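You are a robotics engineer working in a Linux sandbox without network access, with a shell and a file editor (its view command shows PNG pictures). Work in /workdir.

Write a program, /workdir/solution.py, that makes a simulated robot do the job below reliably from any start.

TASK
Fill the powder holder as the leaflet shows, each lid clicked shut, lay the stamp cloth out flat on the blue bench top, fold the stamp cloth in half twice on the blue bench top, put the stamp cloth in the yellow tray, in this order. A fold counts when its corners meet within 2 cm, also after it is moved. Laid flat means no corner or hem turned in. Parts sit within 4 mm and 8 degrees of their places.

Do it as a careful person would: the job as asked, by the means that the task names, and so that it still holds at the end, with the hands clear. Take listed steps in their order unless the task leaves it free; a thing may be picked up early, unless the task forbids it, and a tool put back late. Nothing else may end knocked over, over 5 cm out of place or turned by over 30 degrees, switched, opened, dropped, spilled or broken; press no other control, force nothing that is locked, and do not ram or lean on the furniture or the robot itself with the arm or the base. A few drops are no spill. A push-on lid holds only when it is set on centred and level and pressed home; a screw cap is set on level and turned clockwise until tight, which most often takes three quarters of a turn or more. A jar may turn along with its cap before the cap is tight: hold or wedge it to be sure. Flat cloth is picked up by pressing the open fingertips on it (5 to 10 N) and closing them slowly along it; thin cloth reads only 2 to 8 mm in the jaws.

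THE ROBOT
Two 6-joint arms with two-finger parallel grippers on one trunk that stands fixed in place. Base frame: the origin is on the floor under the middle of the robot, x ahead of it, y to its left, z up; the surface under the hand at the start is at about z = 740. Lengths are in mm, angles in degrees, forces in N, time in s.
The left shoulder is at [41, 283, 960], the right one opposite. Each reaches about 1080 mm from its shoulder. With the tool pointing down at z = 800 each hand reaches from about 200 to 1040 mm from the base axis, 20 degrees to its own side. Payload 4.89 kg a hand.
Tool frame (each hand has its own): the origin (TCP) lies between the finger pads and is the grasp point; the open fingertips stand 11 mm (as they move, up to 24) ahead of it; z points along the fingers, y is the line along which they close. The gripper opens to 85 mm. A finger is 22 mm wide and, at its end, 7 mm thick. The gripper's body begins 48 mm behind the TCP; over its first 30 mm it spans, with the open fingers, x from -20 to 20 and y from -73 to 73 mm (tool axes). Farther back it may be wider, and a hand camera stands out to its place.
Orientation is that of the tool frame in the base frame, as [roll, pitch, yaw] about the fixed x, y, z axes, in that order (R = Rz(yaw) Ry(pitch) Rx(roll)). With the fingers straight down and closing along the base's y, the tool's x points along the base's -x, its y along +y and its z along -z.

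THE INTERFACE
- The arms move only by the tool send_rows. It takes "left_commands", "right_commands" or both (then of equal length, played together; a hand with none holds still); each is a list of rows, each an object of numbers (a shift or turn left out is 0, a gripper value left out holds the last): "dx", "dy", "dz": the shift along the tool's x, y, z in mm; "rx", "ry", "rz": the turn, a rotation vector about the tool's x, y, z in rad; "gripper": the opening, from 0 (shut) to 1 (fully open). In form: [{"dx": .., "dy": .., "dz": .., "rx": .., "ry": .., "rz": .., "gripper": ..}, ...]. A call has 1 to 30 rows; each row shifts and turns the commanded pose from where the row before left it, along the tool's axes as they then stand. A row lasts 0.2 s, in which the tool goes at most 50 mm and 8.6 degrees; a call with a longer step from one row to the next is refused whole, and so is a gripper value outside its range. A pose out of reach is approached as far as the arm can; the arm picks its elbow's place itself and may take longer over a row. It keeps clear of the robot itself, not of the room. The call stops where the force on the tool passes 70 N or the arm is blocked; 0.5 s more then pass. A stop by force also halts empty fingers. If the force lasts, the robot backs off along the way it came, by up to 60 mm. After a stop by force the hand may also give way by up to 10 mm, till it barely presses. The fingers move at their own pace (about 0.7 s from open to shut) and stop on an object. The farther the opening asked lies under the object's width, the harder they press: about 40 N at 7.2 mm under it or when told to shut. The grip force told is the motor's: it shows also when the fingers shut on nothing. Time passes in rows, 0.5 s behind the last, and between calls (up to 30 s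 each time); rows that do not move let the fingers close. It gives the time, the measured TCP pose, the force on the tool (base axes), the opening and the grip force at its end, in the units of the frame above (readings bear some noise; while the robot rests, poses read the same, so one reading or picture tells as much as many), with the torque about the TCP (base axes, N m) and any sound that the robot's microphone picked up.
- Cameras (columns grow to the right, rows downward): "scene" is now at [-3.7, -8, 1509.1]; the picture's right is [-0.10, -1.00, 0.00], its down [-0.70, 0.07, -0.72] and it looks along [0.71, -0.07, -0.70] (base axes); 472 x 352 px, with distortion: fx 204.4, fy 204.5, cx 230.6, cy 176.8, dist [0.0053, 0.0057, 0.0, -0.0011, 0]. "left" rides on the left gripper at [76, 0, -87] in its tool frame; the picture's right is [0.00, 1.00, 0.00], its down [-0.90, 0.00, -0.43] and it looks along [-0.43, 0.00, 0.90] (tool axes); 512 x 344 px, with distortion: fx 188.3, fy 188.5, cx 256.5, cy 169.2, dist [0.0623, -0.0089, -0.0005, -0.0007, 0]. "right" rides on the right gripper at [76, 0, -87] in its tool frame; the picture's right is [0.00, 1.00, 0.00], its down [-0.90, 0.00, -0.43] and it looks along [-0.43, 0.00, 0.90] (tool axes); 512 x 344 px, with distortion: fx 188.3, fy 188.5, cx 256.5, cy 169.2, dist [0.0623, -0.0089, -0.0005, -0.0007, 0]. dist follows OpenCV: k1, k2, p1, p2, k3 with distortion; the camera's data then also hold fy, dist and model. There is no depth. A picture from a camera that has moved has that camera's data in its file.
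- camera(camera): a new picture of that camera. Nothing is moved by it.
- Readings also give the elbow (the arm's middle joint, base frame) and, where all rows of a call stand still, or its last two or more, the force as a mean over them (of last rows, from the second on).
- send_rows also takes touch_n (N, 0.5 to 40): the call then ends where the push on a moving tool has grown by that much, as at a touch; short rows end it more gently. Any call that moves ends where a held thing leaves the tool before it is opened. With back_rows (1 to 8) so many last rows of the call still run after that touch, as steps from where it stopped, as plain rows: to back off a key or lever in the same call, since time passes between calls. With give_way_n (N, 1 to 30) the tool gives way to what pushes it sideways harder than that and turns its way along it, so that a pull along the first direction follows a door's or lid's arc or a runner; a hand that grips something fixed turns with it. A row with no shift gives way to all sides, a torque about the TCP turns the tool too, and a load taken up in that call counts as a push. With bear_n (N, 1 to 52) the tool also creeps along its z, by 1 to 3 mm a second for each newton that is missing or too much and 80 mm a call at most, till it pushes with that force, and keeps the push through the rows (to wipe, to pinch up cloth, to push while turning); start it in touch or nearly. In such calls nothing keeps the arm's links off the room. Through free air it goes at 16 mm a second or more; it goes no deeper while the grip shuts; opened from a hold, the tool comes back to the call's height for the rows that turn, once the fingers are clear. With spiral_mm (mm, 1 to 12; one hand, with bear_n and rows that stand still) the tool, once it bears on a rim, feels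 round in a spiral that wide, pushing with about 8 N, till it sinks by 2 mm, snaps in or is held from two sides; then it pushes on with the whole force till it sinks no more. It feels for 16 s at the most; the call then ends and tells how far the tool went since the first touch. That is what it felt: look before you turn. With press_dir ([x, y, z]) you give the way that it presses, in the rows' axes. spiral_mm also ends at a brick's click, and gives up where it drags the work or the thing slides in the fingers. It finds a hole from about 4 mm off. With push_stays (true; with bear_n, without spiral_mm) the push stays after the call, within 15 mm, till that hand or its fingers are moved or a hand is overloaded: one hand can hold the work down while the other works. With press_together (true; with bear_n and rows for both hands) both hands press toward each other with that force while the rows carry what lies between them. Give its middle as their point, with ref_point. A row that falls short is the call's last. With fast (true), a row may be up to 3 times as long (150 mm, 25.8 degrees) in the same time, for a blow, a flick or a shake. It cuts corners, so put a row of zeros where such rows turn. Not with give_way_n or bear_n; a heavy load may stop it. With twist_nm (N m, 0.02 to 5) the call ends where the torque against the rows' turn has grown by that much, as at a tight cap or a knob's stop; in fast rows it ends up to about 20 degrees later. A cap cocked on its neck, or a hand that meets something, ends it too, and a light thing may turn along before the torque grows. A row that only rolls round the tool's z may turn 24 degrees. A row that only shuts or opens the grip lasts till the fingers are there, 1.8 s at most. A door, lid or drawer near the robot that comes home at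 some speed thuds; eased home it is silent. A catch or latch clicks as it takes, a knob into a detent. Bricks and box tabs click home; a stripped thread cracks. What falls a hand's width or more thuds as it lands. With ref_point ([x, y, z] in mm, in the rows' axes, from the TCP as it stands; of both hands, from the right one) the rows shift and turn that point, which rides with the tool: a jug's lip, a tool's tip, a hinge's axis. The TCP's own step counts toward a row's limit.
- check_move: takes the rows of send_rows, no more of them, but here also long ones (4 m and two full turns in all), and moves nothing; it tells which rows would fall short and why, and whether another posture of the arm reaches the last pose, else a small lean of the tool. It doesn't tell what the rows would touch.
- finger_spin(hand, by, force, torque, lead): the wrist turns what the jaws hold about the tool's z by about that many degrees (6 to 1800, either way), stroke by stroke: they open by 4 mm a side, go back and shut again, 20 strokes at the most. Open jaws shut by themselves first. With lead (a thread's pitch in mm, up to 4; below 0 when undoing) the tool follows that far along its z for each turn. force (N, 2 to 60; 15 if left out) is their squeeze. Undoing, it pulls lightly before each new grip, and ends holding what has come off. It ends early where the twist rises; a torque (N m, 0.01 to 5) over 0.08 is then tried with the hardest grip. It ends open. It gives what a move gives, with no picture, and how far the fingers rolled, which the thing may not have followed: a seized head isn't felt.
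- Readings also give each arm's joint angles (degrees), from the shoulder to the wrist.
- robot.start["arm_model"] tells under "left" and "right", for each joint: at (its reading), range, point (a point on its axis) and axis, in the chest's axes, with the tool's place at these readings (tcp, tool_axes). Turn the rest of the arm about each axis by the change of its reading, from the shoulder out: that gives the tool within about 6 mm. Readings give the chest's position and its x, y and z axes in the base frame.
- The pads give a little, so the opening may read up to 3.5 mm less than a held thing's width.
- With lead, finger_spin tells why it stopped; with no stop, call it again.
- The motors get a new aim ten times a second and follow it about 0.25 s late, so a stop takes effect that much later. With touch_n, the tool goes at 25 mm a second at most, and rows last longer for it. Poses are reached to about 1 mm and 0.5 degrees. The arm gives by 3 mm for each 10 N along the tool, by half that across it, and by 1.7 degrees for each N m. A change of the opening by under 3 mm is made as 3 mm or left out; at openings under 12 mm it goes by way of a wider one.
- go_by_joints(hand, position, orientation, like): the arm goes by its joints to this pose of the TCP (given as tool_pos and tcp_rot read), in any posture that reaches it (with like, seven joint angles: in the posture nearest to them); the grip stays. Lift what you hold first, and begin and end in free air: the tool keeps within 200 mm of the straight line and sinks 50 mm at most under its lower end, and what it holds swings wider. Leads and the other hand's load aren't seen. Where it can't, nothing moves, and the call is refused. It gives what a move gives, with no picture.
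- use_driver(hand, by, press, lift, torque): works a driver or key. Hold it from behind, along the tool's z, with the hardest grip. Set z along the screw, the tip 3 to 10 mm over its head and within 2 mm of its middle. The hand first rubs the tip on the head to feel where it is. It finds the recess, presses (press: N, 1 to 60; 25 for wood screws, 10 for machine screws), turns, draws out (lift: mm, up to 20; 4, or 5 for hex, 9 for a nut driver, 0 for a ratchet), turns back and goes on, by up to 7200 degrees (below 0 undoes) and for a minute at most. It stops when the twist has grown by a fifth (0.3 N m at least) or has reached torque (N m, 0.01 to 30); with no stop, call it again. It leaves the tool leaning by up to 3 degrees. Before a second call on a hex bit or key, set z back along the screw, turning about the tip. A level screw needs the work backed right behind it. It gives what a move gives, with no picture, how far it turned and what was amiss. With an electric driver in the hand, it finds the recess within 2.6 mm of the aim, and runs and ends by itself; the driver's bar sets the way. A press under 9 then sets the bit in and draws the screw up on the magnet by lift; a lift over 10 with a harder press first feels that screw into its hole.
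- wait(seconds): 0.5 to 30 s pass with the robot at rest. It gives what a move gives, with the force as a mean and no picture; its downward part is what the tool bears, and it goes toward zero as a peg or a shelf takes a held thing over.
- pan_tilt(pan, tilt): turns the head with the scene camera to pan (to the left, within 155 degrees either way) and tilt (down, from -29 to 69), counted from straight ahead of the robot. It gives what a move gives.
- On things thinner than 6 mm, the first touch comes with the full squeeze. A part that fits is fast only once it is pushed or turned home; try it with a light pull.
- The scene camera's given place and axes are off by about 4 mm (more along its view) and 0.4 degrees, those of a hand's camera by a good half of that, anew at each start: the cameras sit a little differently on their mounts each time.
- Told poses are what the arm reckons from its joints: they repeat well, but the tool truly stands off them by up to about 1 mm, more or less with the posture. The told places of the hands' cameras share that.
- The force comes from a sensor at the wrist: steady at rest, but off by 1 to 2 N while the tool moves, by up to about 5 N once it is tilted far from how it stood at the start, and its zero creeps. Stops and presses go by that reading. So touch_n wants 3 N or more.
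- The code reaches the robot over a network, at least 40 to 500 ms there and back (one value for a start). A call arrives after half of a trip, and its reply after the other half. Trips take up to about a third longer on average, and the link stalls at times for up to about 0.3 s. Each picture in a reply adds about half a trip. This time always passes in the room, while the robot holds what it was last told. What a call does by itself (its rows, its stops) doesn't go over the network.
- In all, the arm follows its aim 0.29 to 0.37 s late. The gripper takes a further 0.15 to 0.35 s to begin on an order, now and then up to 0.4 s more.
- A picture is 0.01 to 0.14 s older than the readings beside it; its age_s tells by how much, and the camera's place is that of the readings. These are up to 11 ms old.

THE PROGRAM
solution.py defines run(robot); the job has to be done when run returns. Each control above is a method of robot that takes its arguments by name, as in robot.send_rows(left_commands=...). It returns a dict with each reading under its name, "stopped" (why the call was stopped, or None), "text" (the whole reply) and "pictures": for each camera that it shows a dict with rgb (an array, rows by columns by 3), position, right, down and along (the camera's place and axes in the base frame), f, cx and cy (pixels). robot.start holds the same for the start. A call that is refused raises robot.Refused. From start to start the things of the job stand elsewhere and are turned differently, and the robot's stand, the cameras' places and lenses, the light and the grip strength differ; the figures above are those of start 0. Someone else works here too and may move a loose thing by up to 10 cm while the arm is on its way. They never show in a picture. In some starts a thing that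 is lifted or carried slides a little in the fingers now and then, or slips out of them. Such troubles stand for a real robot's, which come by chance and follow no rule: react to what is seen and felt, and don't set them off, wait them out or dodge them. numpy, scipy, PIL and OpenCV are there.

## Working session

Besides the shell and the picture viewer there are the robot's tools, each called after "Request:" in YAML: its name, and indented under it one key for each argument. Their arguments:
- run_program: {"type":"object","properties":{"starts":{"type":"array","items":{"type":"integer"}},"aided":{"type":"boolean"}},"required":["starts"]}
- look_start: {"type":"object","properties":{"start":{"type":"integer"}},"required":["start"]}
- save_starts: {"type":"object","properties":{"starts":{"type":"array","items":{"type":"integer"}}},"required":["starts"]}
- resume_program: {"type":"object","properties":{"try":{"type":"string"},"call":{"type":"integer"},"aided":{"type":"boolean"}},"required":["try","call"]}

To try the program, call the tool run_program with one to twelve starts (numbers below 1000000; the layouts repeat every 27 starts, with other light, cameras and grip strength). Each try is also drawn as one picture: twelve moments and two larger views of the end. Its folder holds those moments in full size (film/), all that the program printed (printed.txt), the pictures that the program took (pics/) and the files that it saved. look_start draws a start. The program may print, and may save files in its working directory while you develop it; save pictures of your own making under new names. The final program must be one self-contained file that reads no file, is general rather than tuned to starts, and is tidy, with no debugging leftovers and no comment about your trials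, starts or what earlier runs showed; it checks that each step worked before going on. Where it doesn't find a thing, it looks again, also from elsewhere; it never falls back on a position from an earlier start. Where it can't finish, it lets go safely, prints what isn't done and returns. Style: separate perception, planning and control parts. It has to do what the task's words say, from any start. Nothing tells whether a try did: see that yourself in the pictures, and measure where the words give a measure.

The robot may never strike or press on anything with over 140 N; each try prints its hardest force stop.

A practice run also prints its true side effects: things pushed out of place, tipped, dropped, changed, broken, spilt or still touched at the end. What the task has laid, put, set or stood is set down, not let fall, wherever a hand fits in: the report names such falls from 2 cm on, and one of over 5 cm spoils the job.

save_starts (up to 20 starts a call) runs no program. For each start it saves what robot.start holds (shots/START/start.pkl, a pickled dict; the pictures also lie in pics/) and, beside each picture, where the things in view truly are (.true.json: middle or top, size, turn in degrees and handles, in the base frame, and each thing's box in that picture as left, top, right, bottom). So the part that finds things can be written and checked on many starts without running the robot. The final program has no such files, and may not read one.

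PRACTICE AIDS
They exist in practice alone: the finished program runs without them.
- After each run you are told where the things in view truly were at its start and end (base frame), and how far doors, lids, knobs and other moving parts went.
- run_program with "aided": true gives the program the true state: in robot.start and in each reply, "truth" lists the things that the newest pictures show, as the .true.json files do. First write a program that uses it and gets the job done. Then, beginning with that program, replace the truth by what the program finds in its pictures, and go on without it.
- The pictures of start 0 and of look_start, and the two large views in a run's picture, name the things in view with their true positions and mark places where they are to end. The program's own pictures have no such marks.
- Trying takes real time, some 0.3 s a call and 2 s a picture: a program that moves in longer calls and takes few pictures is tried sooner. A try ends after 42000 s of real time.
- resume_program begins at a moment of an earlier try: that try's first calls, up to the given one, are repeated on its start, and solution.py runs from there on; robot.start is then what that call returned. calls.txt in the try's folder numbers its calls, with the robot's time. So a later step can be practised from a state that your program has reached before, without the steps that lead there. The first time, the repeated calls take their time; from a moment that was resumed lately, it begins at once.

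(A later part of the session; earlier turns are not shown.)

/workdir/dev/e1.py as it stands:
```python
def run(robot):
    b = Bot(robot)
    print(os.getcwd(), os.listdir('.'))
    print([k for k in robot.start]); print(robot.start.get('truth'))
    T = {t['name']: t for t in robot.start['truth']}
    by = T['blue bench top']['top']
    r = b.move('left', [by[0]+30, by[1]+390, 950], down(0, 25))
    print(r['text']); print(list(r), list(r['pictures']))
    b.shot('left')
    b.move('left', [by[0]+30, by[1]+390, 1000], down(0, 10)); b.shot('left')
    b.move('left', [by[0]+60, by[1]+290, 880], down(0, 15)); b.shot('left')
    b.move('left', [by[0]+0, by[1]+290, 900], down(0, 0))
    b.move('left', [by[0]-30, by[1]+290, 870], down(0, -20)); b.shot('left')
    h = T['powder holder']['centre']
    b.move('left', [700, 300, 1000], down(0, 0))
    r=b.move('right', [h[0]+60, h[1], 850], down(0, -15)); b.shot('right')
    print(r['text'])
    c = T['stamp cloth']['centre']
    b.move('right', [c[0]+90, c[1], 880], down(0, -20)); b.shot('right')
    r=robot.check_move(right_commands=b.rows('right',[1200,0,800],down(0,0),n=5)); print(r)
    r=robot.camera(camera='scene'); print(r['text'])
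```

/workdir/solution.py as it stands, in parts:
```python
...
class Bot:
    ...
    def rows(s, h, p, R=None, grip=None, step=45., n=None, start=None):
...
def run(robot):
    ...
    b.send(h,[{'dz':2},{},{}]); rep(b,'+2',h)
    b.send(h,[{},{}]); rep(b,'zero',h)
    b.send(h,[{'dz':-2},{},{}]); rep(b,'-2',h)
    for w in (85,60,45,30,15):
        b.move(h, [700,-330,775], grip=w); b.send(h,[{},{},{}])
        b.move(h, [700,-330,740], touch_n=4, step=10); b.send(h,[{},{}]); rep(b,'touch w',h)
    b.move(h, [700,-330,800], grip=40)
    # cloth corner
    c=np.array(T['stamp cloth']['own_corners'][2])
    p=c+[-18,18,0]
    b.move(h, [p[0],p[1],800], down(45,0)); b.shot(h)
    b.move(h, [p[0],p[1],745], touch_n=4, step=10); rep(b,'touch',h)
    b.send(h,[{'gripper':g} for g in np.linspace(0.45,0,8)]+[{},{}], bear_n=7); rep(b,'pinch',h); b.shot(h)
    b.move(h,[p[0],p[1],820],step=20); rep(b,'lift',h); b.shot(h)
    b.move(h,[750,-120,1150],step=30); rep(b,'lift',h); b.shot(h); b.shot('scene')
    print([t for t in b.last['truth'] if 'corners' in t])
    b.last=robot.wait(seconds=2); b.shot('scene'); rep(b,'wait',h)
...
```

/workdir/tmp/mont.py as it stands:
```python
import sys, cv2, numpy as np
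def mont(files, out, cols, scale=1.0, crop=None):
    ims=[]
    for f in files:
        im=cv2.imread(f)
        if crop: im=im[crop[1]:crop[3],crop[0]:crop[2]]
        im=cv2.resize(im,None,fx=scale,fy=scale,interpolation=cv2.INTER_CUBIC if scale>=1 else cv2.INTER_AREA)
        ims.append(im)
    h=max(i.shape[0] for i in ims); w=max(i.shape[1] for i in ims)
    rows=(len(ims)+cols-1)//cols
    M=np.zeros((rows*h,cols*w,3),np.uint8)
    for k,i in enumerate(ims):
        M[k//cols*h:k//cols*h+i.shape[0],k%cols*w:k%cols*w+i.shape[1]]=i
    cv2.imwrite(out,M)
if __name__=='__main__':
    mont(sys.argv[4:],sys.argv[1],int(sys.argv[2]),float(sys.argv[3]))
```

View /workdir/tmp/a.png

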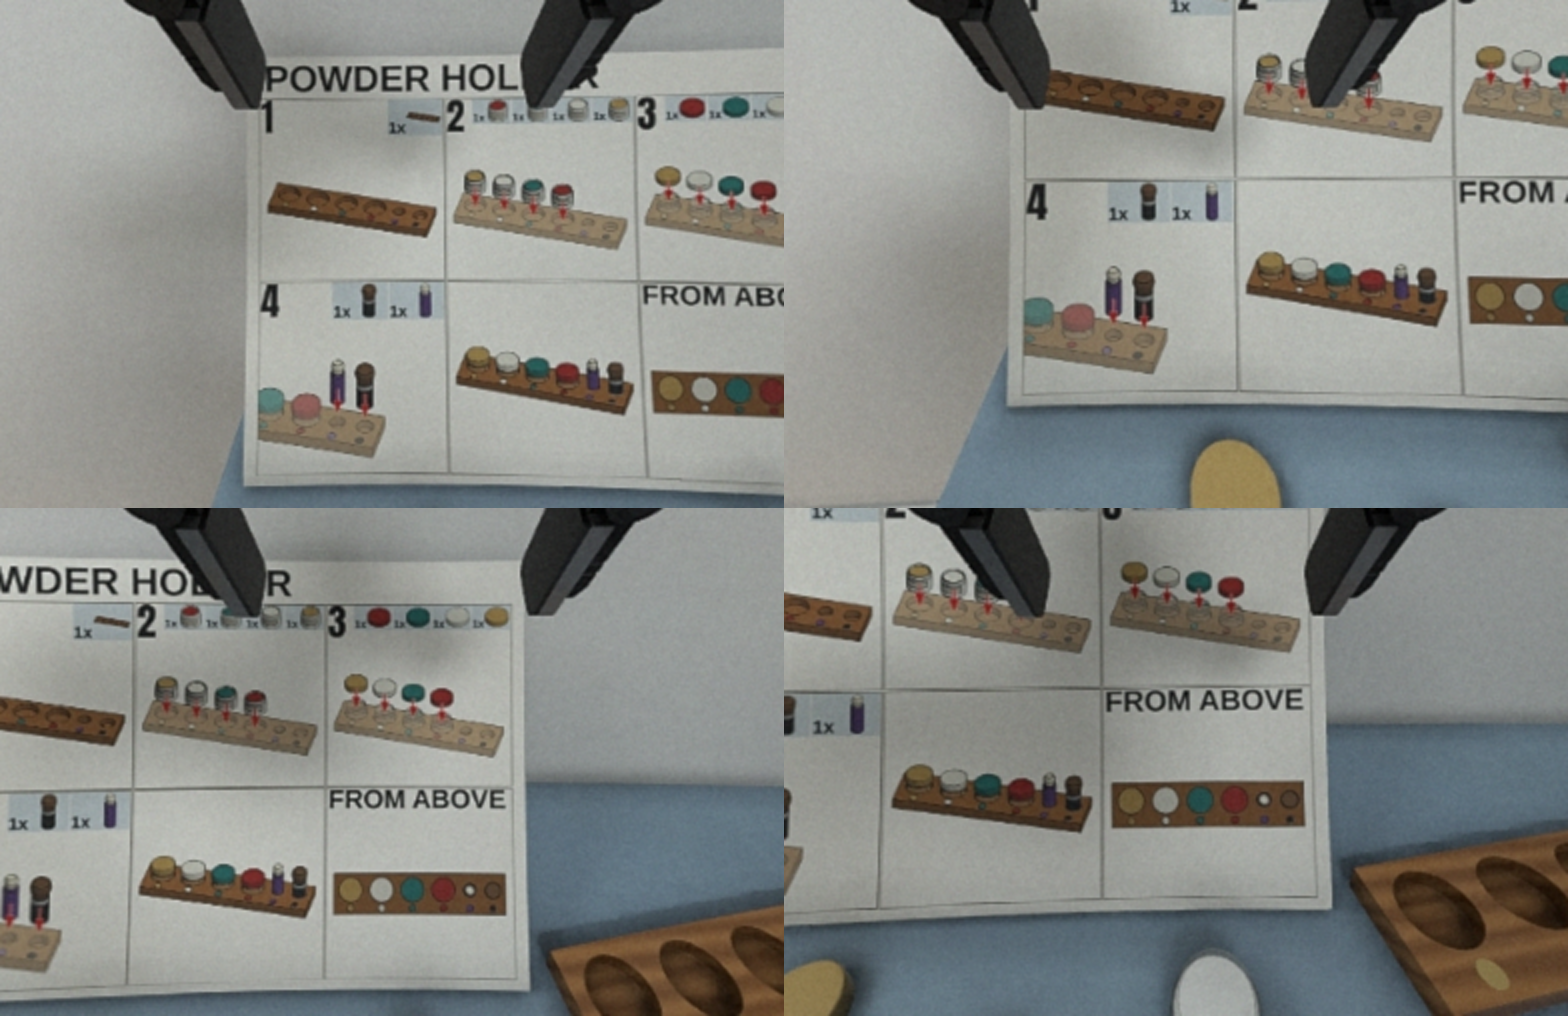

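View /workdir/tmp/b.png

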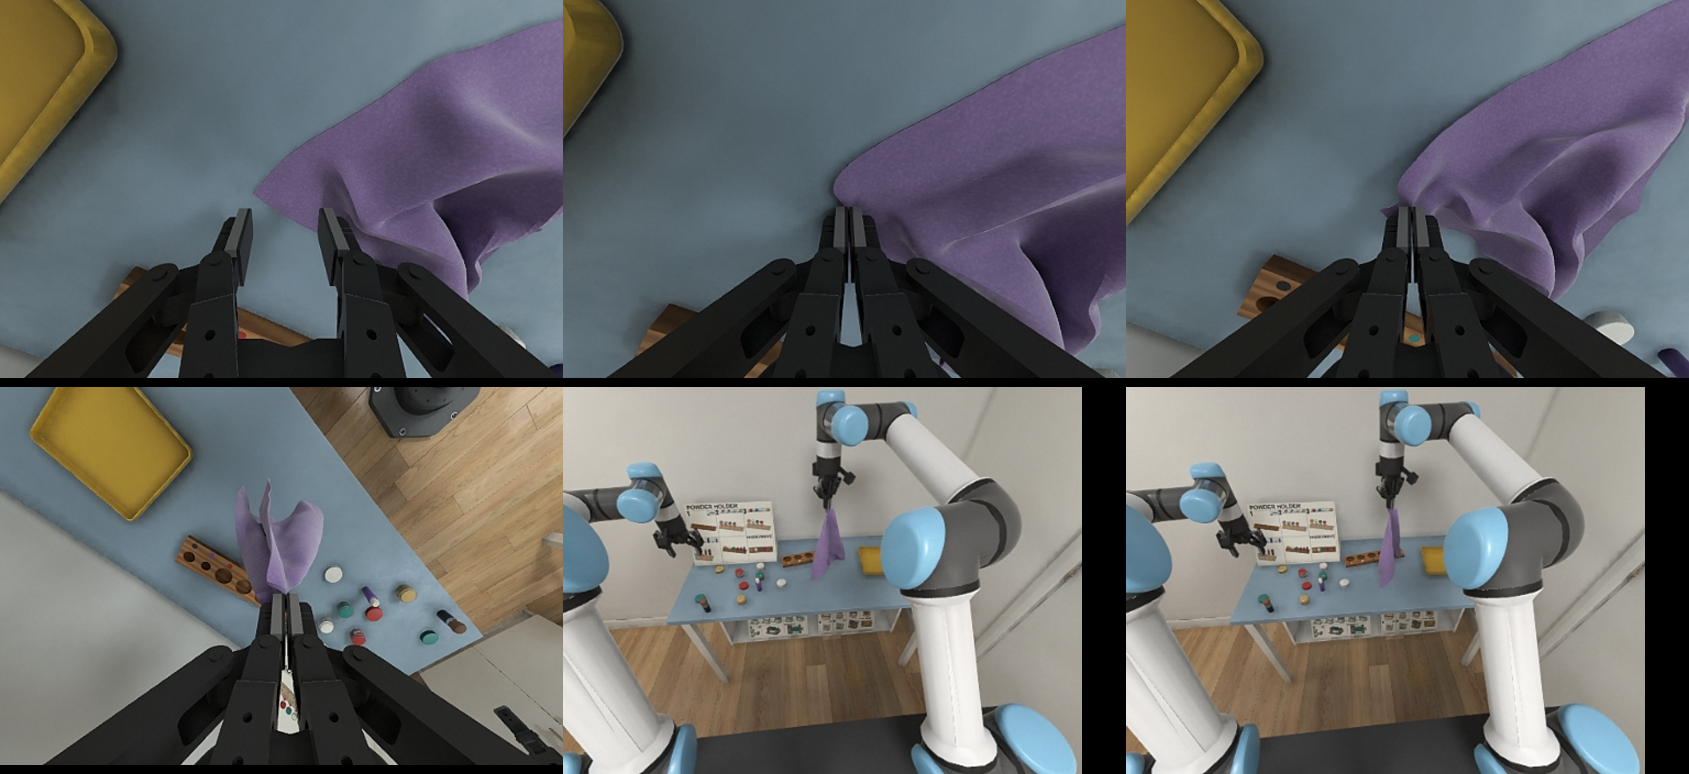

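```bash
cd /workdir; python3 - <<'E'
import pickle,numpy as np
for i in list(range(0,30,3)):
    s=pickle.load(open(f'shots/{i}/start.pkl','rb'))
    p=s['pictures']
    print(i,s['chest position'],s['chest axes'][0],s['arm_model']['left']['point'][0],s['left_tool_pos'],s['right_tool_pos'],s['left_tcp_rot'],s['head pan, tilt'],[ (p[c]['rgb'].shape[:2],p[c]['f']) for c in p], p['left']['dist'][:2])
E
cat > dev/kin.py <<'E'
import numpy as np, cv2, pickle, time, os
from scipy.spatial.transform import Rotation as Rot
UP = np.array([0., 0., 1.])
def unit(v): return np.asarray(v, float) / np.linalg.norm(v)
def heading(deg): return np.array([np.cos(np.radians(deg)), np.sin(np.radians(deg)), 0.])
def turn(axis, deg): return Rot.from_rotvec(unit(axis) * np.radians(deg)).as_matrix()
def wrap(deg): return (deg + 180.) % 360. - 180.
def tool_frame(yaw=0., lean=0.):
    return turn(UP, yaw) @ turn([0, 1, 0], -lean) @ np.diag([-1., 1., -1.])
def tip_ahead(w): return float(np.interp(w, [0, 15, 30, 45, 60, 72, 85], [23.9, 24.1, 23.2, 21.6, 18.6, 15.3, 10.7]))
def posture(hand, p, R):
    side = 1 if hand == 'left' else -1
    sh = np.array([60., 420. * side, 960.])
    w5 = p - 242. * R[:, 2]
    d = w5 - sh
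    az = np.degrees(np.arctan2(d[1], d[0]) + side * np.arcsin(min(1, 134. / np.hypot(d[0], d[1]))))
    u, n = heading(az), heading(az + 90)
    a5 = unit(np.cross(R[:, 2], n))
    w4 = w5 - 100. * a5
    ext = np.hypot((w4 - sh) @ u, w4[2] - sh[2])
    roll = np.degrees(np.arctan2(np.cross(-a5, R[:, 0]) @ -R[:, 2], -a5 @ R[:, 0]))
    return ext, roll, az, w4, w5
E
python3 - <<'E'
import sys; sys.path.insert(0,'/workdir/dev')
from kin import *
print(posture('left',np.array([588.8,209.5,1007.6]),tool_frame()))
print(posture('left',np.array([898.8,315.5,949.8]),tool_frame(0,24.7))[:3], np.sqrt(425**2+392**2+2*425*392*np.cos(np.radians(71.4))))
print(posture('right',np.array([878.1,-161.4,921.1]),tool_frame(0,-9.4))[:3])
print(posture('right',np.array([803.1,-196.4,763.8]),tool_frame(45,0))[:3])
for lean in (0,10,20,25,30,35,40,45):
    out=[]
    for y in (300,150,0,-150,-300):
        best=0
        for yaw in range(-60,30,5):
            for x in range(1200,400,-5):
                if posture('left',np.array([x,y,770.]),tool_frame(yaw,lean))[0]<805: best=max(best,x);break
        out.append(best)
    print(lean,out)
E
```

```text
0 [0.2, 0.0, 960.0] [1.0, 0.0, 0.0] [60.0, 420.0, 0.0] [588.8, 209.5, 1007.6] [614.8, -329.2, 1059.6] [180.0, 0.0, -180.0] [-5.5, 44.3] [((352, 472), 204.4), ((344, 512), 188.3), ((344, 512), 188.3)] [ 0.0623 -0.0089]
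3 [0.0, -0.1, 959.9] [1.0, 0.0, 0.0] [60.0, 420.0, 0.0] [675.4, 223.5, 1024.5] [526.8, -191.6, 1009.9] [180.0, 0.0, 180.0] [-3.6, 42.8] [((352, 472), 187.7), ((344, 512), 188.3), ((344, 512), 188.3)] [ 0.0623 -0.0089]
6 [0.1, 0.0, 960.1] [1.0, 0.0, 0.0] [60.0, 420.0, 0.0] [406.6, 583.6, 989.4] [604.7, -275.9, 1069.9] [-180.0, 0.0, -180.0] [1.7, 41.5] [((352, 472), 215.9), ((344, 512), 188.3), ((344, 512), 188.3)] [ 0.0623 -0.0089]
9 [-0.1, -0.1, 960.2] [1.0, 0.0, 0.0] [60.0, 420.0, 0.0] [504.9, 243.7, 1086.1] [619.1, -325.4, 1037.2] [-180.0, 0.0, -180.0] [-5.1, 43.0] [((352, 472), 217.6), ((344, 512), 188.3), ((344, 512), 188.3)] [ 0.0623 -0.0089]
12 [-0.0, -0.1, 960.0] [1.0, 0.0, 0.0] [60.0, 420.0, 0.0] [591.8, 205.7, 1045.3] [599.2, -300.4, 1045.3] [180.0, 0.0, 180.0] [-6.9, 44.4] [((352, 472), 182.8), ((344, 512), 188.3), ((344, 512), 188.3)] [ 0.0623 -0.0089]
15 [0.0, 0.0, 960.0] [1.0, 0.0, 0.0] [60.0, 420.0, 0.0] [619.6, 157.5, 999.5] [635.2, -381.3, 1002.2] [180.0, 0.0, 180.0] [-5.6, 42.9] [((352, 472), 245.6), ((344, 512), 188.3), ((344, 512), 188.3)] [ 0.0623 -0.0089]
18 [0.0, -0.0, 960.1] [1.0, 0.0, 0.0] [60.0, 420.0, 0.0] [567.6, 305.0, 1035.7] [528.6, -184.8, 1045.1] [180.0, 0.0, 180.0] [-4.7, 42.7] [((352, 472), 201.5), ((344, 512), 188.3), ((344, 512), 188.3)] [ 0.0623 -0.0089]
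21 [0.0, -0.0, 960.0] [1.0, 0.0, 0.0] [60.0, 420.0, 0.0] [623.9, 304.3, 980.7] [637.2, -329.5, 986.0] [179.9, -0.1, 179.9] [-3.9, 42.2] [((352, 472), 202.9), ((344, 512), 188.3), ((344, 512), 188.3)] [ 0.0623 -0.0089]
24 [-0.0, -0.2, 959.9] [1.0, 0.0, 0.0] [60.0, 420.0, 0.0] [516.6, 217.1, 1080.1] [702.9, -310.6, 1036.6] [180.0, 0.0, -180.0] [-1.6, 42.0] [((352, 472), 227.6), ((344, 512), 188.3), ((344, 512), 188.3)] [ 0.0623 -0.0089]
27 [0.0, -0.0, 959.8] [1.0, 0.0, 0.0] [60.0, 420.0, 0.0] [654.5, 280.3, 1029.5] [551.1, -229.6, 1064.9] [-179.9, 0.1, 180.0] [-3.9, 42.5] [((352, 472), 225.1), ((344, 512), 188.3), ((344, 512), 188.3)] [ 0.0623 -0.0089]
(np.float64(537.7920276447461), np.float64(8.088752422369035), np.float64(-8.08875242236903), array([ 489.79487014,  223.57068804, 1249.6       ]), array([ 588.8,  209.5, 1249.6]))
(np.float64(663.6193536205795), np.float64(-2.0883380881317124), np.float64(2.298430092461755)) 663.7516416989994
(np.float64(816.1105904868776), np.float64(-8.067989387131169), np.float64(8.176324564557122))
(np.float64(665.9318354606227), np.float64(38.19691923672165), np.float64(6.803080763278356))
0 [965, 930, 870, 770, 620]
10 [1005, 975, 915, 825, 685]
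20 [1040, 1010, 955, 870, 740]
25 [1060, 1030, 975, 890, 765]
30 [1075, 1045, 990, 905, 785]
35 [1085, 1055, 1005, 920, 800]
40 [1095, 1065, 1015, 935, 815]
45 [1105, 1075, 1025, 945, 825]
```

```bash
cd /workdir; cat > dev/cam0.py <<'E'
import json, numpy as np, cv2
class View:
    def __init__(s, d):
        s.rgb=d['rgb']; s.c=np.array(d['position'],float)
        M=np.array([d['right'],d['down'],d['along']],float); u,_,vt=np.linalg.svd(M); s.M=u@vt
        s.f=np.array([d['f'],d.get('fy',d['f'])]); s.pp=np.array([d['cx'],d['cy']]); s.k=np.array(d['dist'],float)
    def project(s,P):
        q=(np.asarray(P,float)-s.c)@s.M.T; x=q[...,0]/q[...,2]; y=q[...,1]/q[...,2]
        r2=x*x+y*y; k1,k2,p1,p2,k3=s.k; g=1+k1*r2+k2*r2**2+k3*r2**3
        uv=np.stack([x*g+2*p1*x*y+p2*(r2+2*x*x), y*g+p1*(r2+2*y*y)+2*p2*x*y],-1)*s.f+s.pp
        uv[(q[...,2]<=0)|(r2>3.5)]=-1e4
        return uv
    def ortho(s,origin,u,v,nu,nv):
        g=np.asarray(origin)+np.arange(nv)[:,None,None]*np.asarray(v)+np.arange(nu)[None,:,None]*np.asarray(u)
        m=s.project(g).astype(np.float32)
        return cv2.remap(s.rgb,m[...,0],m[...,1],cv2.INTER_CUBIC)
def load(path):
    d=json.load(open(path+'.json')); d['rgb']=cv2.imread(path+'.png')[...,::-1].copy(); return d
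E
python3 - <<'E'
import sys; sys.path.insert(0,'/workdir/dev')
from cam0 import *; from kin import *
out=[]
for k in ('014','016'):
    v=View(load(f'/workdir/runs/003_start0/pics/{k}_right'))
    u=heading(-79); w=-heading(11)
    o=np.array([955,-74,758.])-u*175-w*50
    im=v.ortho(o,u*.25,w*.25,1400,400)[...,::-1].copy()
    for a in range(-160,161,20): cv2.line(im,((a+175)*4,0),((a+175)*4,20),(255,255,255)); cv2.putText(im,str(a),((a+175)*4-10,35),0,.4,(255,255,255))
    out.append(im)
cv2.imwrite('/workdir/tmp/a.png',np.vstack(out))
E
```

```text
(no output)
```

View /workdir/tmp/a.png

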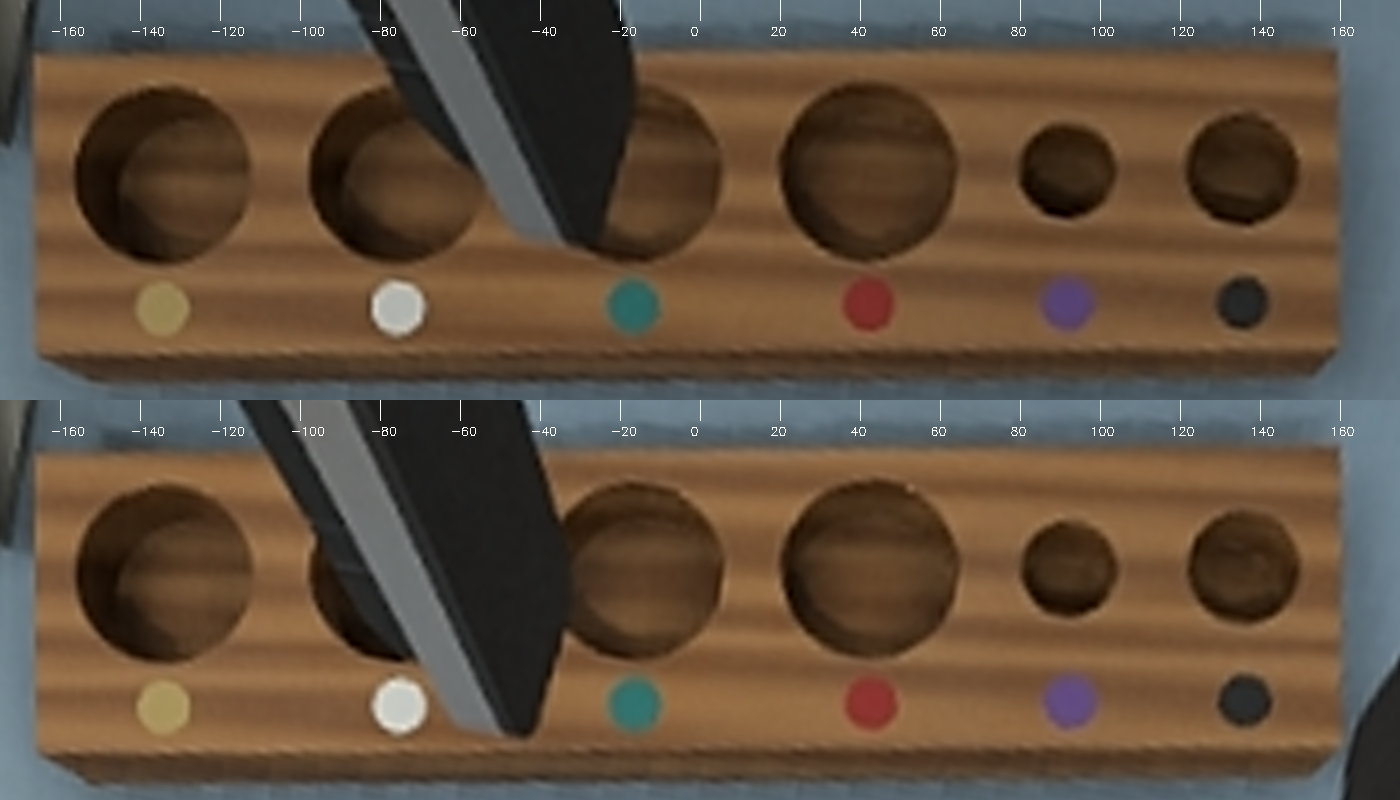

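```bash
cd /workdir; cat > dev/bot1.py <<'E'
T0=time.time()
def log(*a):
    with open('log.txt','a') as f: print(*a,file=f)
def rpy(r): return Rot.from_euler('xyz', r, degrees=True).as_matrix()
class Bot:
    def __init__(s, robot):
        s.r = robot; s.last = robot.start; s.keys=set(robot.start)
    def pose(s, h): return np.array(s.last[h+'_tool_pos'], float), rpy(s.last[h+'_tcp_rot'])
    def rows_through(s, h, poses):
        p0,R0=s.pose(h); out=[]
        for p,R,g in poses:
            t=R0.T@(p-p0); rv=Rot.from_matrix(R0.T@R).as_rotvec()
            row=dict(zip(('dx','dy','dz','rx','ry','rz'),map(float,(*t,*rv))))
            if g is not None: row['gripper']=float(np.clip(g/85.,0,1))
            out.append(row); p0,R0=p,R
        return out
    def line(s,p0,R0,p,R,g,step,n=None):
        rv=Rot.from_matrix(R0.T@R).as_rotvec(); p=np.array(p,float)
        n=n or max(1,int(np.ceil(max(np.linalg.norm(p-p0)/step,np.degrees(np.linalg.norm(rv))/8))))
        return [(p0+(p-p0)*k/n,R0@Rot.from_rotvec(rv*k/n).as_matrix(),g) for k in range(1,n+1)]
    def send(s, rows, **kw):
        n=len(next(iter(rows.values())))
        for k in range(0, n, 30):
            s.last = s.r.send_rows(**{h+'_commands': r[k:k+30] for h,r in rows.items()}, **kw)
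            if s.last['stopped']: break
        return s.last
    def move(s,h,p,R=None,grip=None,step=45.,hold=0,**kw):
        p0,R0=s.pose(h)
        return s.send({h:s.rows_through(h,s.line(p0,R0,p,R0 if R is None else R,grip,step))+[{}]*hold},**kw)
    def move2(s,T,step=45.,hold=0,**kw):
        L={h:(*s.pose(h),t[0],s.pose(h)[1] if t[1] is None else t[1],t[2],step) for h,t in T.items()}
        n=max(len(s.line(*a)) for a in L.values())
        return s.send({h:s.rows_through(h,s.line(*a,n=n))+[{}]*hold for h,a in L.items()},**kw)
    def shot(s, cam):
        r = s.r.camera(camera=cam); s.truth={t['name']:t for t in r.get('truth',[])}
        return r['pictures'][cam]
    def rep(s,tag,*hs):
        r=s.last
        for h in hs:
            log(f"{tag} {h[0]}: t={r['clock']} real={time.time()-T0:.0f} p={r[h+'_tool_pos']} rot={r[h+'_tcp_rot']} F={r[h+'_contact_force']} w={r[h+'_width']} g={r[h+'_grip_force']} stop={(r['stopped'] or '')[:60]}", {k:v for k,v in r.items() if k not in s.keys and 'allow' not in k and 'mean' not in k and 'stopped' not in k})
E
cat > dev/e3.py <<'E'
def run(robot):
    b = Bot(robot); log(time.time())
    T = {t['name']: t for t in robot.start['truth']}
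    b.move2({'left':([720,330,1010],tool_frame(0,5),85),'right':([720,-330,1010],tool_frame(0,5),85)})
    b.shot('left'); b.shot('right'); b.shot('scene')
    H=T['powder holder']; c=np.array(H['centre'],float); u=heading(H['yaw']); v=heading(H['yaw']+90)
    if abs(u[0])>.9:
        h='right'; g=c+u*135; R=tool_frame(0,25); g[2]=745; p=g-R[:,2]*13
        b.move(h,p+[-20,0,80],R,85); b.shot(h); b.move(h,p,step=20); b.move(h,p,grip=0); b.rep('grip',h)
        b.move(h,p+[20,-40,1],tool_frame(-40,25),step=10); b.rep('drag',h)
        b.move(h,b.pose(h)[0],grip=85); b.move(h,b.pose(h)[0]+[-40,0,100]); b.shot(h)
    else:
        h='right'; g=c+u*-101+v*6; R=tool_frame(H['yaw']-90,30); g[2]=752; p=g-R[:,2]*23
        b.move(h,p+[-20,0,80],R,34); b.shot(h); b.move(h,p+[0,0,25],step=20);b.move(h,p,step=10,touch_n=6); b.rep('down',h); b.shot(h); b.move(h,b.pose(h)[0],grip=0); b.rep('grip',h); b.shot(h)
        b.move(h,b.pose(h)[0]+[-120,0,1],tool_frame(H['yaw']-90+10,30),step=12); b.rep('drag',h)
        b.move(h,b.pose(h)[0],grip=34); b.move(h,b.pose(h)[0]+[0,0,100]); b.shot(h)
    log(time.time())
E
cat dev/kin.py dev/bot1.py dev/e3.py > solution.py
```

```text
(no output)
```

Request:
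run_program:
  starts: [11,15]
  aided: true

```text
start 11: the program ran to its end; ended at 16 s after 12 calls; force stops 0; side effects: none; picture: runs/005_start11/film.png
truly, at the start (base frame, mm): powder holder middle [1024.0, -37.0, 749.0], turned 179.0 degrees; champagne powder jar middle [795.0, -18.0, 757.0], turned -29.0 degrees; white powder jar middle [927.0, 177.0, 757.0], turned -79.0 degrees; teal powder jar middle [929.0, 303.0, 757.0], turned -49.0 degrees; ruby powder jar middle [692.0, 157.0, 757.0], turned -89.0 degrees; anti static dabber middle [735.0, -17.0, 776.0], turned 45.0 degrees; powder brush middle [893.0, 74.0, 776.0], turned -155.0 degrees; gold jar lid middle [741.0, 394.0, 746.0], turned 107.0 degrees; white jar lid middle [822.0, 121.0, 746.0], turned -25.0 degrees; teal jar lid middle [736.0, 92.0, 746.0], turned 0.0 degrees; red jar lid middle [793.0, 221.0, 746.0], turned 140.0 degrees; stamp cloth middle [796.0, -160.0, 756.0], its own corners [[808.0, -85.0, 751.0], [873.0, -129.0, 741.0], [845.0, -279.0, 741.0], [665.0, -187.0, 741.0]], 34% lying open; blue bench top top [919.0, -125.0, 740.0], turned -90.0 degrees; cloth tray top [811.0, -435.0, 744.0], turned -113.0 degrees; yellow tray middle [811.0, -435.0, 751.0], turned -113.0 degrees
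truly, at the end (base frame, mm): powder holder middle [1010.0, -165.0, 749.0], turned 140.0 degrees; champagne powder jar middle [795.0, -18.0, 757.0], turned -29.0 degrees; white powder jar middle [927.0, 177.0, 757.0], turned -79.0 degrees; teal powder jar middle [929.0, 303.0, 757.0], turned -49.0 degrees; ruby powder jar middle [692.0, 157.0, 757.0], turned -89.0 degrees; anti static dabber middle [735.0, -17.0, 776.0], turned 45.0 degrees; powder brush middle [893.0, 74.0, 776.0], turned -155.0 degrees; gold jar lid middle [741.0, 394.0, 746.0], turned 107.0 degrees; white jar lid middle [822.0, 121.0, 746.0], turned -25.0 degrees; teal jar lid middle [736.0, 92.0, 746.0], turned 0.0 degrees; red jar lid middle [793.0, 221.0, 746.0], turned 140.0 degrees; stamp cloth middle [795.0, -160.0, 756.0], its own corners [[808.0, -85.0, 752.0], [863.0, -130.0, 741.0], [845.0, -279.0, 741.0], [665.0, -187.0, 741.0]], 33% lying open; blue bench top top [919.0, -125.0, 740.0], turned -90.0 degrees; cloth tray top [811.0, -435.0, 744.0], turned -113.0 degrees; yellow tray middle [811.0, -435.0, 751.0], turned -113.0 degrees; powder leaflet middle [1089.0, 270.0, 873.0], turned -90.0 degrees

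start 15: the program ran to its end; ended at 19 s after 15 calls; force stops 0; side effects: none; picture: runs/005_start15/film.png
truly, at the start (base frame, mm): powder holder middle [1035.0, -285.0, 749.0], turned 94.0 degrees; champagne powder jar middle [717.0, -60.0, 757.0], turned 95.0 degrees; white powder jar middle [632.0, 241.0, 757.0], turned -76.0 degrees; teal powder jar middle [753.0, 250.0, 757.0], turned 99.0 degrees; ruby powder jar middle [667.0, 385.0, 757.0], turned 162.0 degrees; anti static dabber middle [882.0, -157.0, 776.0], turned 108.0 degrees; powder brush middle [814.0, 13.0, 776.0], turned 62.0 degrees; gold jar lid middle [777.0, 345.0, 746.0], turned 119.0 degrees; white jar lid middle [711.0, 11.0, 746.0], turned 48.0 degrees; teal jar lid middle [757.0, 130.0, 746.0], turned -11.0 degrees; red jar lid middle [822.0, 188.0, 746.0], turned 94.0 degrees; stamp cloth middle [748.0, -210.0, 756.0], its own corners [[760.0, -141.0, 743.0], [822.0, -178.0, 741.0], [801.0, -337.0, 752.0], [634.0, -233.0, 741.0]], 34% lying open; blue bench top top [869.0, -175.0, 740.0], turned -90.0 degrees; cloth tray top [751.0, -545.0, 744.0], turned -75.0 degrees; yellow tray middle [751.0, -545.0, 751.0], turned -75.0 degrees; powder leaflet middle [1026.0, 203.0, 873.0], turned -91.0 degrees
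truly, at the end (base frame, mm): powder holder middle [896.0, -287.0, 749.0], turned 103.0 degrees; champagne powder jar middle [717.0, -60.0, 757.0], turned 95.0 degrees; white powder jar middle [632.0, 241.0, 757.0], turned -76.0 degrees; teal powder jar middle [753.0, 250.0, 757.0], turned 99.0 degrees; ruby powder jar middle [667.0, 385.0, 757.0], turned 162.0 degrees; anti static dabber middle [818.0, -168.0, 776.0], turned 118.0 degrees; powder brush middle [814.0, 13.0, 776.0], turned 62.0 degrees; gold jar lid middle [777.0, 345.0, 746.0], turned 119.0 degrees; white jar lid middle [711.0, 11.0, 746.0], turned 48.0 degrees; teal jar lid middle [757.0, 130.0, 746.0], turned -11.0 degrees; red jar lid middle [822.0, 188.0, 746.0], turned 94.0 degrees; stamp cloth middle [744.0, -211.0, 756.0], its own corners [[754.0, -140.0, 743.0], [794.0, -183.0, 741.0], [801.0, -337.0, 752.0], [634.0, -233.0, 741.0]], 32% lying open; blue bench top top [869.0, -175.0, 740.0], turned -90.0 degrees; cloth tray top [751.0, -545.0, 744.0], turned -75.0 degrees; yellow tray middle [751.0, -545.0, 751.0], turned -75.0 degrees; powder leaflet middle [1026.0, 203.0, 873.0], turned -91.0 degrees
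```

```bash
cd /workdir; for R in $(ls -d runs/* | tail -2); do echo $R; cut -c1-300 $R/log.txt; ls $R/pics/*.png | xargs -n1 basename | tr '\n' ' '; done
```

```text
runs/005_start11
1798602953.6989076
grip r: t=10.2 real=37 p=[883.4, -34.6, 758.8] rot=[-179.9, 25.3, 179.7] F=[-0.2, 0.6, 4.6] w=73.9 g=43.7 stop= {}
drag r: t=12.0 real=56 p=[902.7, -73.9, 758.7] rot=[180.0, 24.8, 140.3] F=[-3.8, 3.7, 6.6] w=73.9 g=43.3 stop= {}
1798603051.418205
000_left.png 000_right.png 000_scene.png 002_left.png 003_right.png 004_scene.png 006_right.png 014_right.png runs/005_start15
1798602954.4302776
down r: t=9.2 real=31 p=[1024.5, -387.0, 771.5] rot=[-180.0, 29.9, -176.0] F=[-0.5, -1.2, 1.2] w=34.3 g=0.1 stop= {}
grip r: t=11.3 real=40 p=[1025.5, -386.7, 775.8] rot=[-180.0, 30.3, -176.1] F=[1.8, -0.2, 6.3] w=14.0 g=31.2 stop= {}
drag r: t=14.8 real=64 p=[906.1, -387.4, 775.7] rot=[179.8, 30.0, -166.3] F=[3.0, -1.4, 6.7] w=14.0 g=31.9 stop= {}
1798603036.0030544
000_left.png 000_right.png 000_scene.png 002_left.png 003_right.png 004_scene.png 006_right.png 010_right.png 012_right.png 017_right.png 
```

```bash
cd /workdir; A=runs/005_start11/pics; B=runs/005_start15/pics; python3 tmp/mont.py tmp/a.png 3 1.1 $A/002_left.png $A/003_right.png $A/006_right.png $B/002_left.png $B/003_right.png $B/004_scene.png $B/006_right.png $B/010_right.png $B/012_right.png
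```

```text
(no output)
```

View /workdir/tmp/a.png

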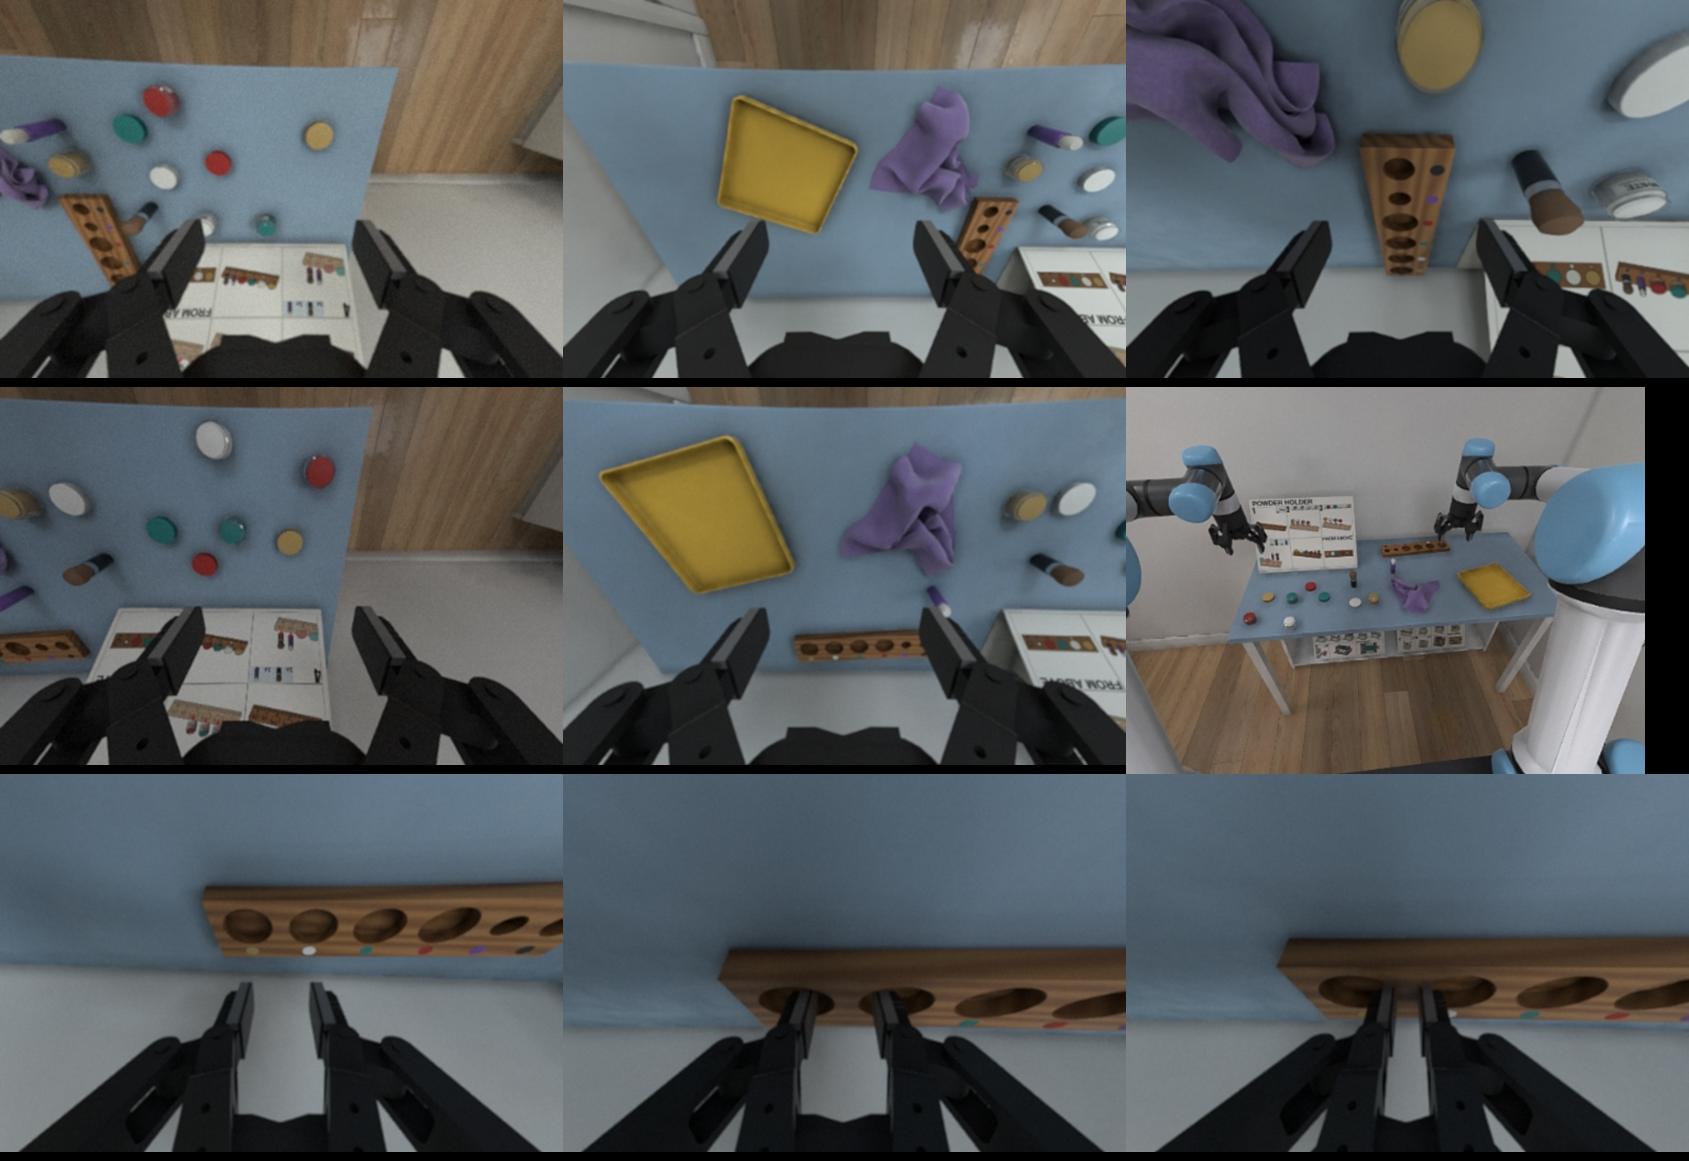

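```bash
cd /workdir; cat > dev/e4.py <<'E'
def cl(b,tag):
    t=[t for t in b.last['truth'] if 'corners' in t][0]
    c=np.array(t['own_corners'])
    log('  ',tag,c.astype(int).tolist(),'open',t['lies_open'],'top',t['top_z'],'sides',np.round(np.linalg.norm(c-np.roll(c,-1,0),axis=1)).tolist())
    return c
def run(robot):
    b = Bot(robot)
    T = {t['name']: t for t in robot.start['truth']}
    key=int(T['powder holder']['centre'][0])
    W,ang={1022:(24,0),1042:(24,90),1035:(24,45),951:(16,0)}.get(key,(24,0))
    bench=T['blue bench top']['top']; yc=bench[1]-35; x0=bench[0]-269
    c=cl(b,'start')
    hem=unit((c[3]-c[2])*[1,1,0]); body=np.array([hem[1],-hem[0],0]); hy=np.degrees(np.arctan2(hem[1],hem[0]))-90
    P={'right':c[2]+hem*19+body*19,'left':c[3]-hem*19+body*19}
    # local look of the corners
    yawoff={'right':-ang,'left':ang if ang<90 else -ang}
    Rp={h:tool_frame(hy+yawoff[h]) for h in P}
    zt=740+tip_ahead(W)
    b.move2({h:([P[h][0],P[h][1],830],Rp[h],W) for h in P}); b.rep('hover','left','right'); b.shot('left'); b.shot('right')
    b.move2({h:([P[h][0],P[h][1],zt+8],Rp[h],W) for h in P},step=25)
    b.move2({h:([P[h][0],P[h][1],zt-2.],Rp[h],W) for h in P},step=4); b.rep('press','left','right')
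    b.send({h:[{'gripper':g/85} for g in np.linspace(W-4,0,5)]+[{},{}] for h in P}); b.rep('pinch','left','right')
    b.move2({h:([P[h][0],P[h][1],810],Rp[h],0) for h in P},step=20); b.shot('left'); b.shot('right'); cl(b,'lift')
    S={'left':1,'right':-1}
    b.move2({h:([780,yc+S[h]*95,1060],tool_frame(yawoff[h]),0) for h in P},step=30); b.rep('up','left','right'); cl(b,'up')
    for d in (103,109,115):
        b.move2({h:([780,yc+S[h]*d,1060],tool_frame(yawoff[h]),0) for h in P},step=4); b.rep('stretch','left','right'); cl(b,'st')
        if abs(b.last['left_contact_force'][1])>2: break
    b.shot('scene')
    tilt=turn([0,1,0],-28)
    b.move2({h:([x0+330,yc+S[h]*(d-2),1015],tilt@tool_frame(yawoff[h]),0) for h in P},step=25,hold=3); b.rep('far','left','right'); cl(b,'far')
    b.move2({h:([x0+110,yc+S[h]*(d-2),800],tool_frame(yawoff[h]),0) for h in P},step=25); cl(b,'lay'); b.shot('scene')
    b.move2({h:([x0+45,yc+S[h]*(d-2),770],tool_frame(yawoff[h]),0) for h in P},step=20); cl(b,'drag')
    b.move2({h:([x0+43,yc+S[h]*(d-2),763.5],tool_frame(yawoff[h]),0) for h in P},step=4); b.rep('down','left','right')
    b.send({h:[{'gripper':g/85} for g in np.linspace(8,W,4)]+[{},{}] for h in P}); b.rep('open','left','right')
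    b.move2({h:([x0+43,yc+S[h]*(d-2),830],tool_frame(yawoff[h]),W) for h in P},step=25); cl(b,'end'); b.shot('left'); b.shot('right')
    b.move2({'left':([x0+60,yc+330,960],tool_frame(),85),'right':([x0+150,yc,930],tool_frame(),85)}); b.shot('right'); cl(b,'end')
E
cat dev/kin.py dev/bot1.py dev/e4.py > solution.py
```

```text
(no output)
```

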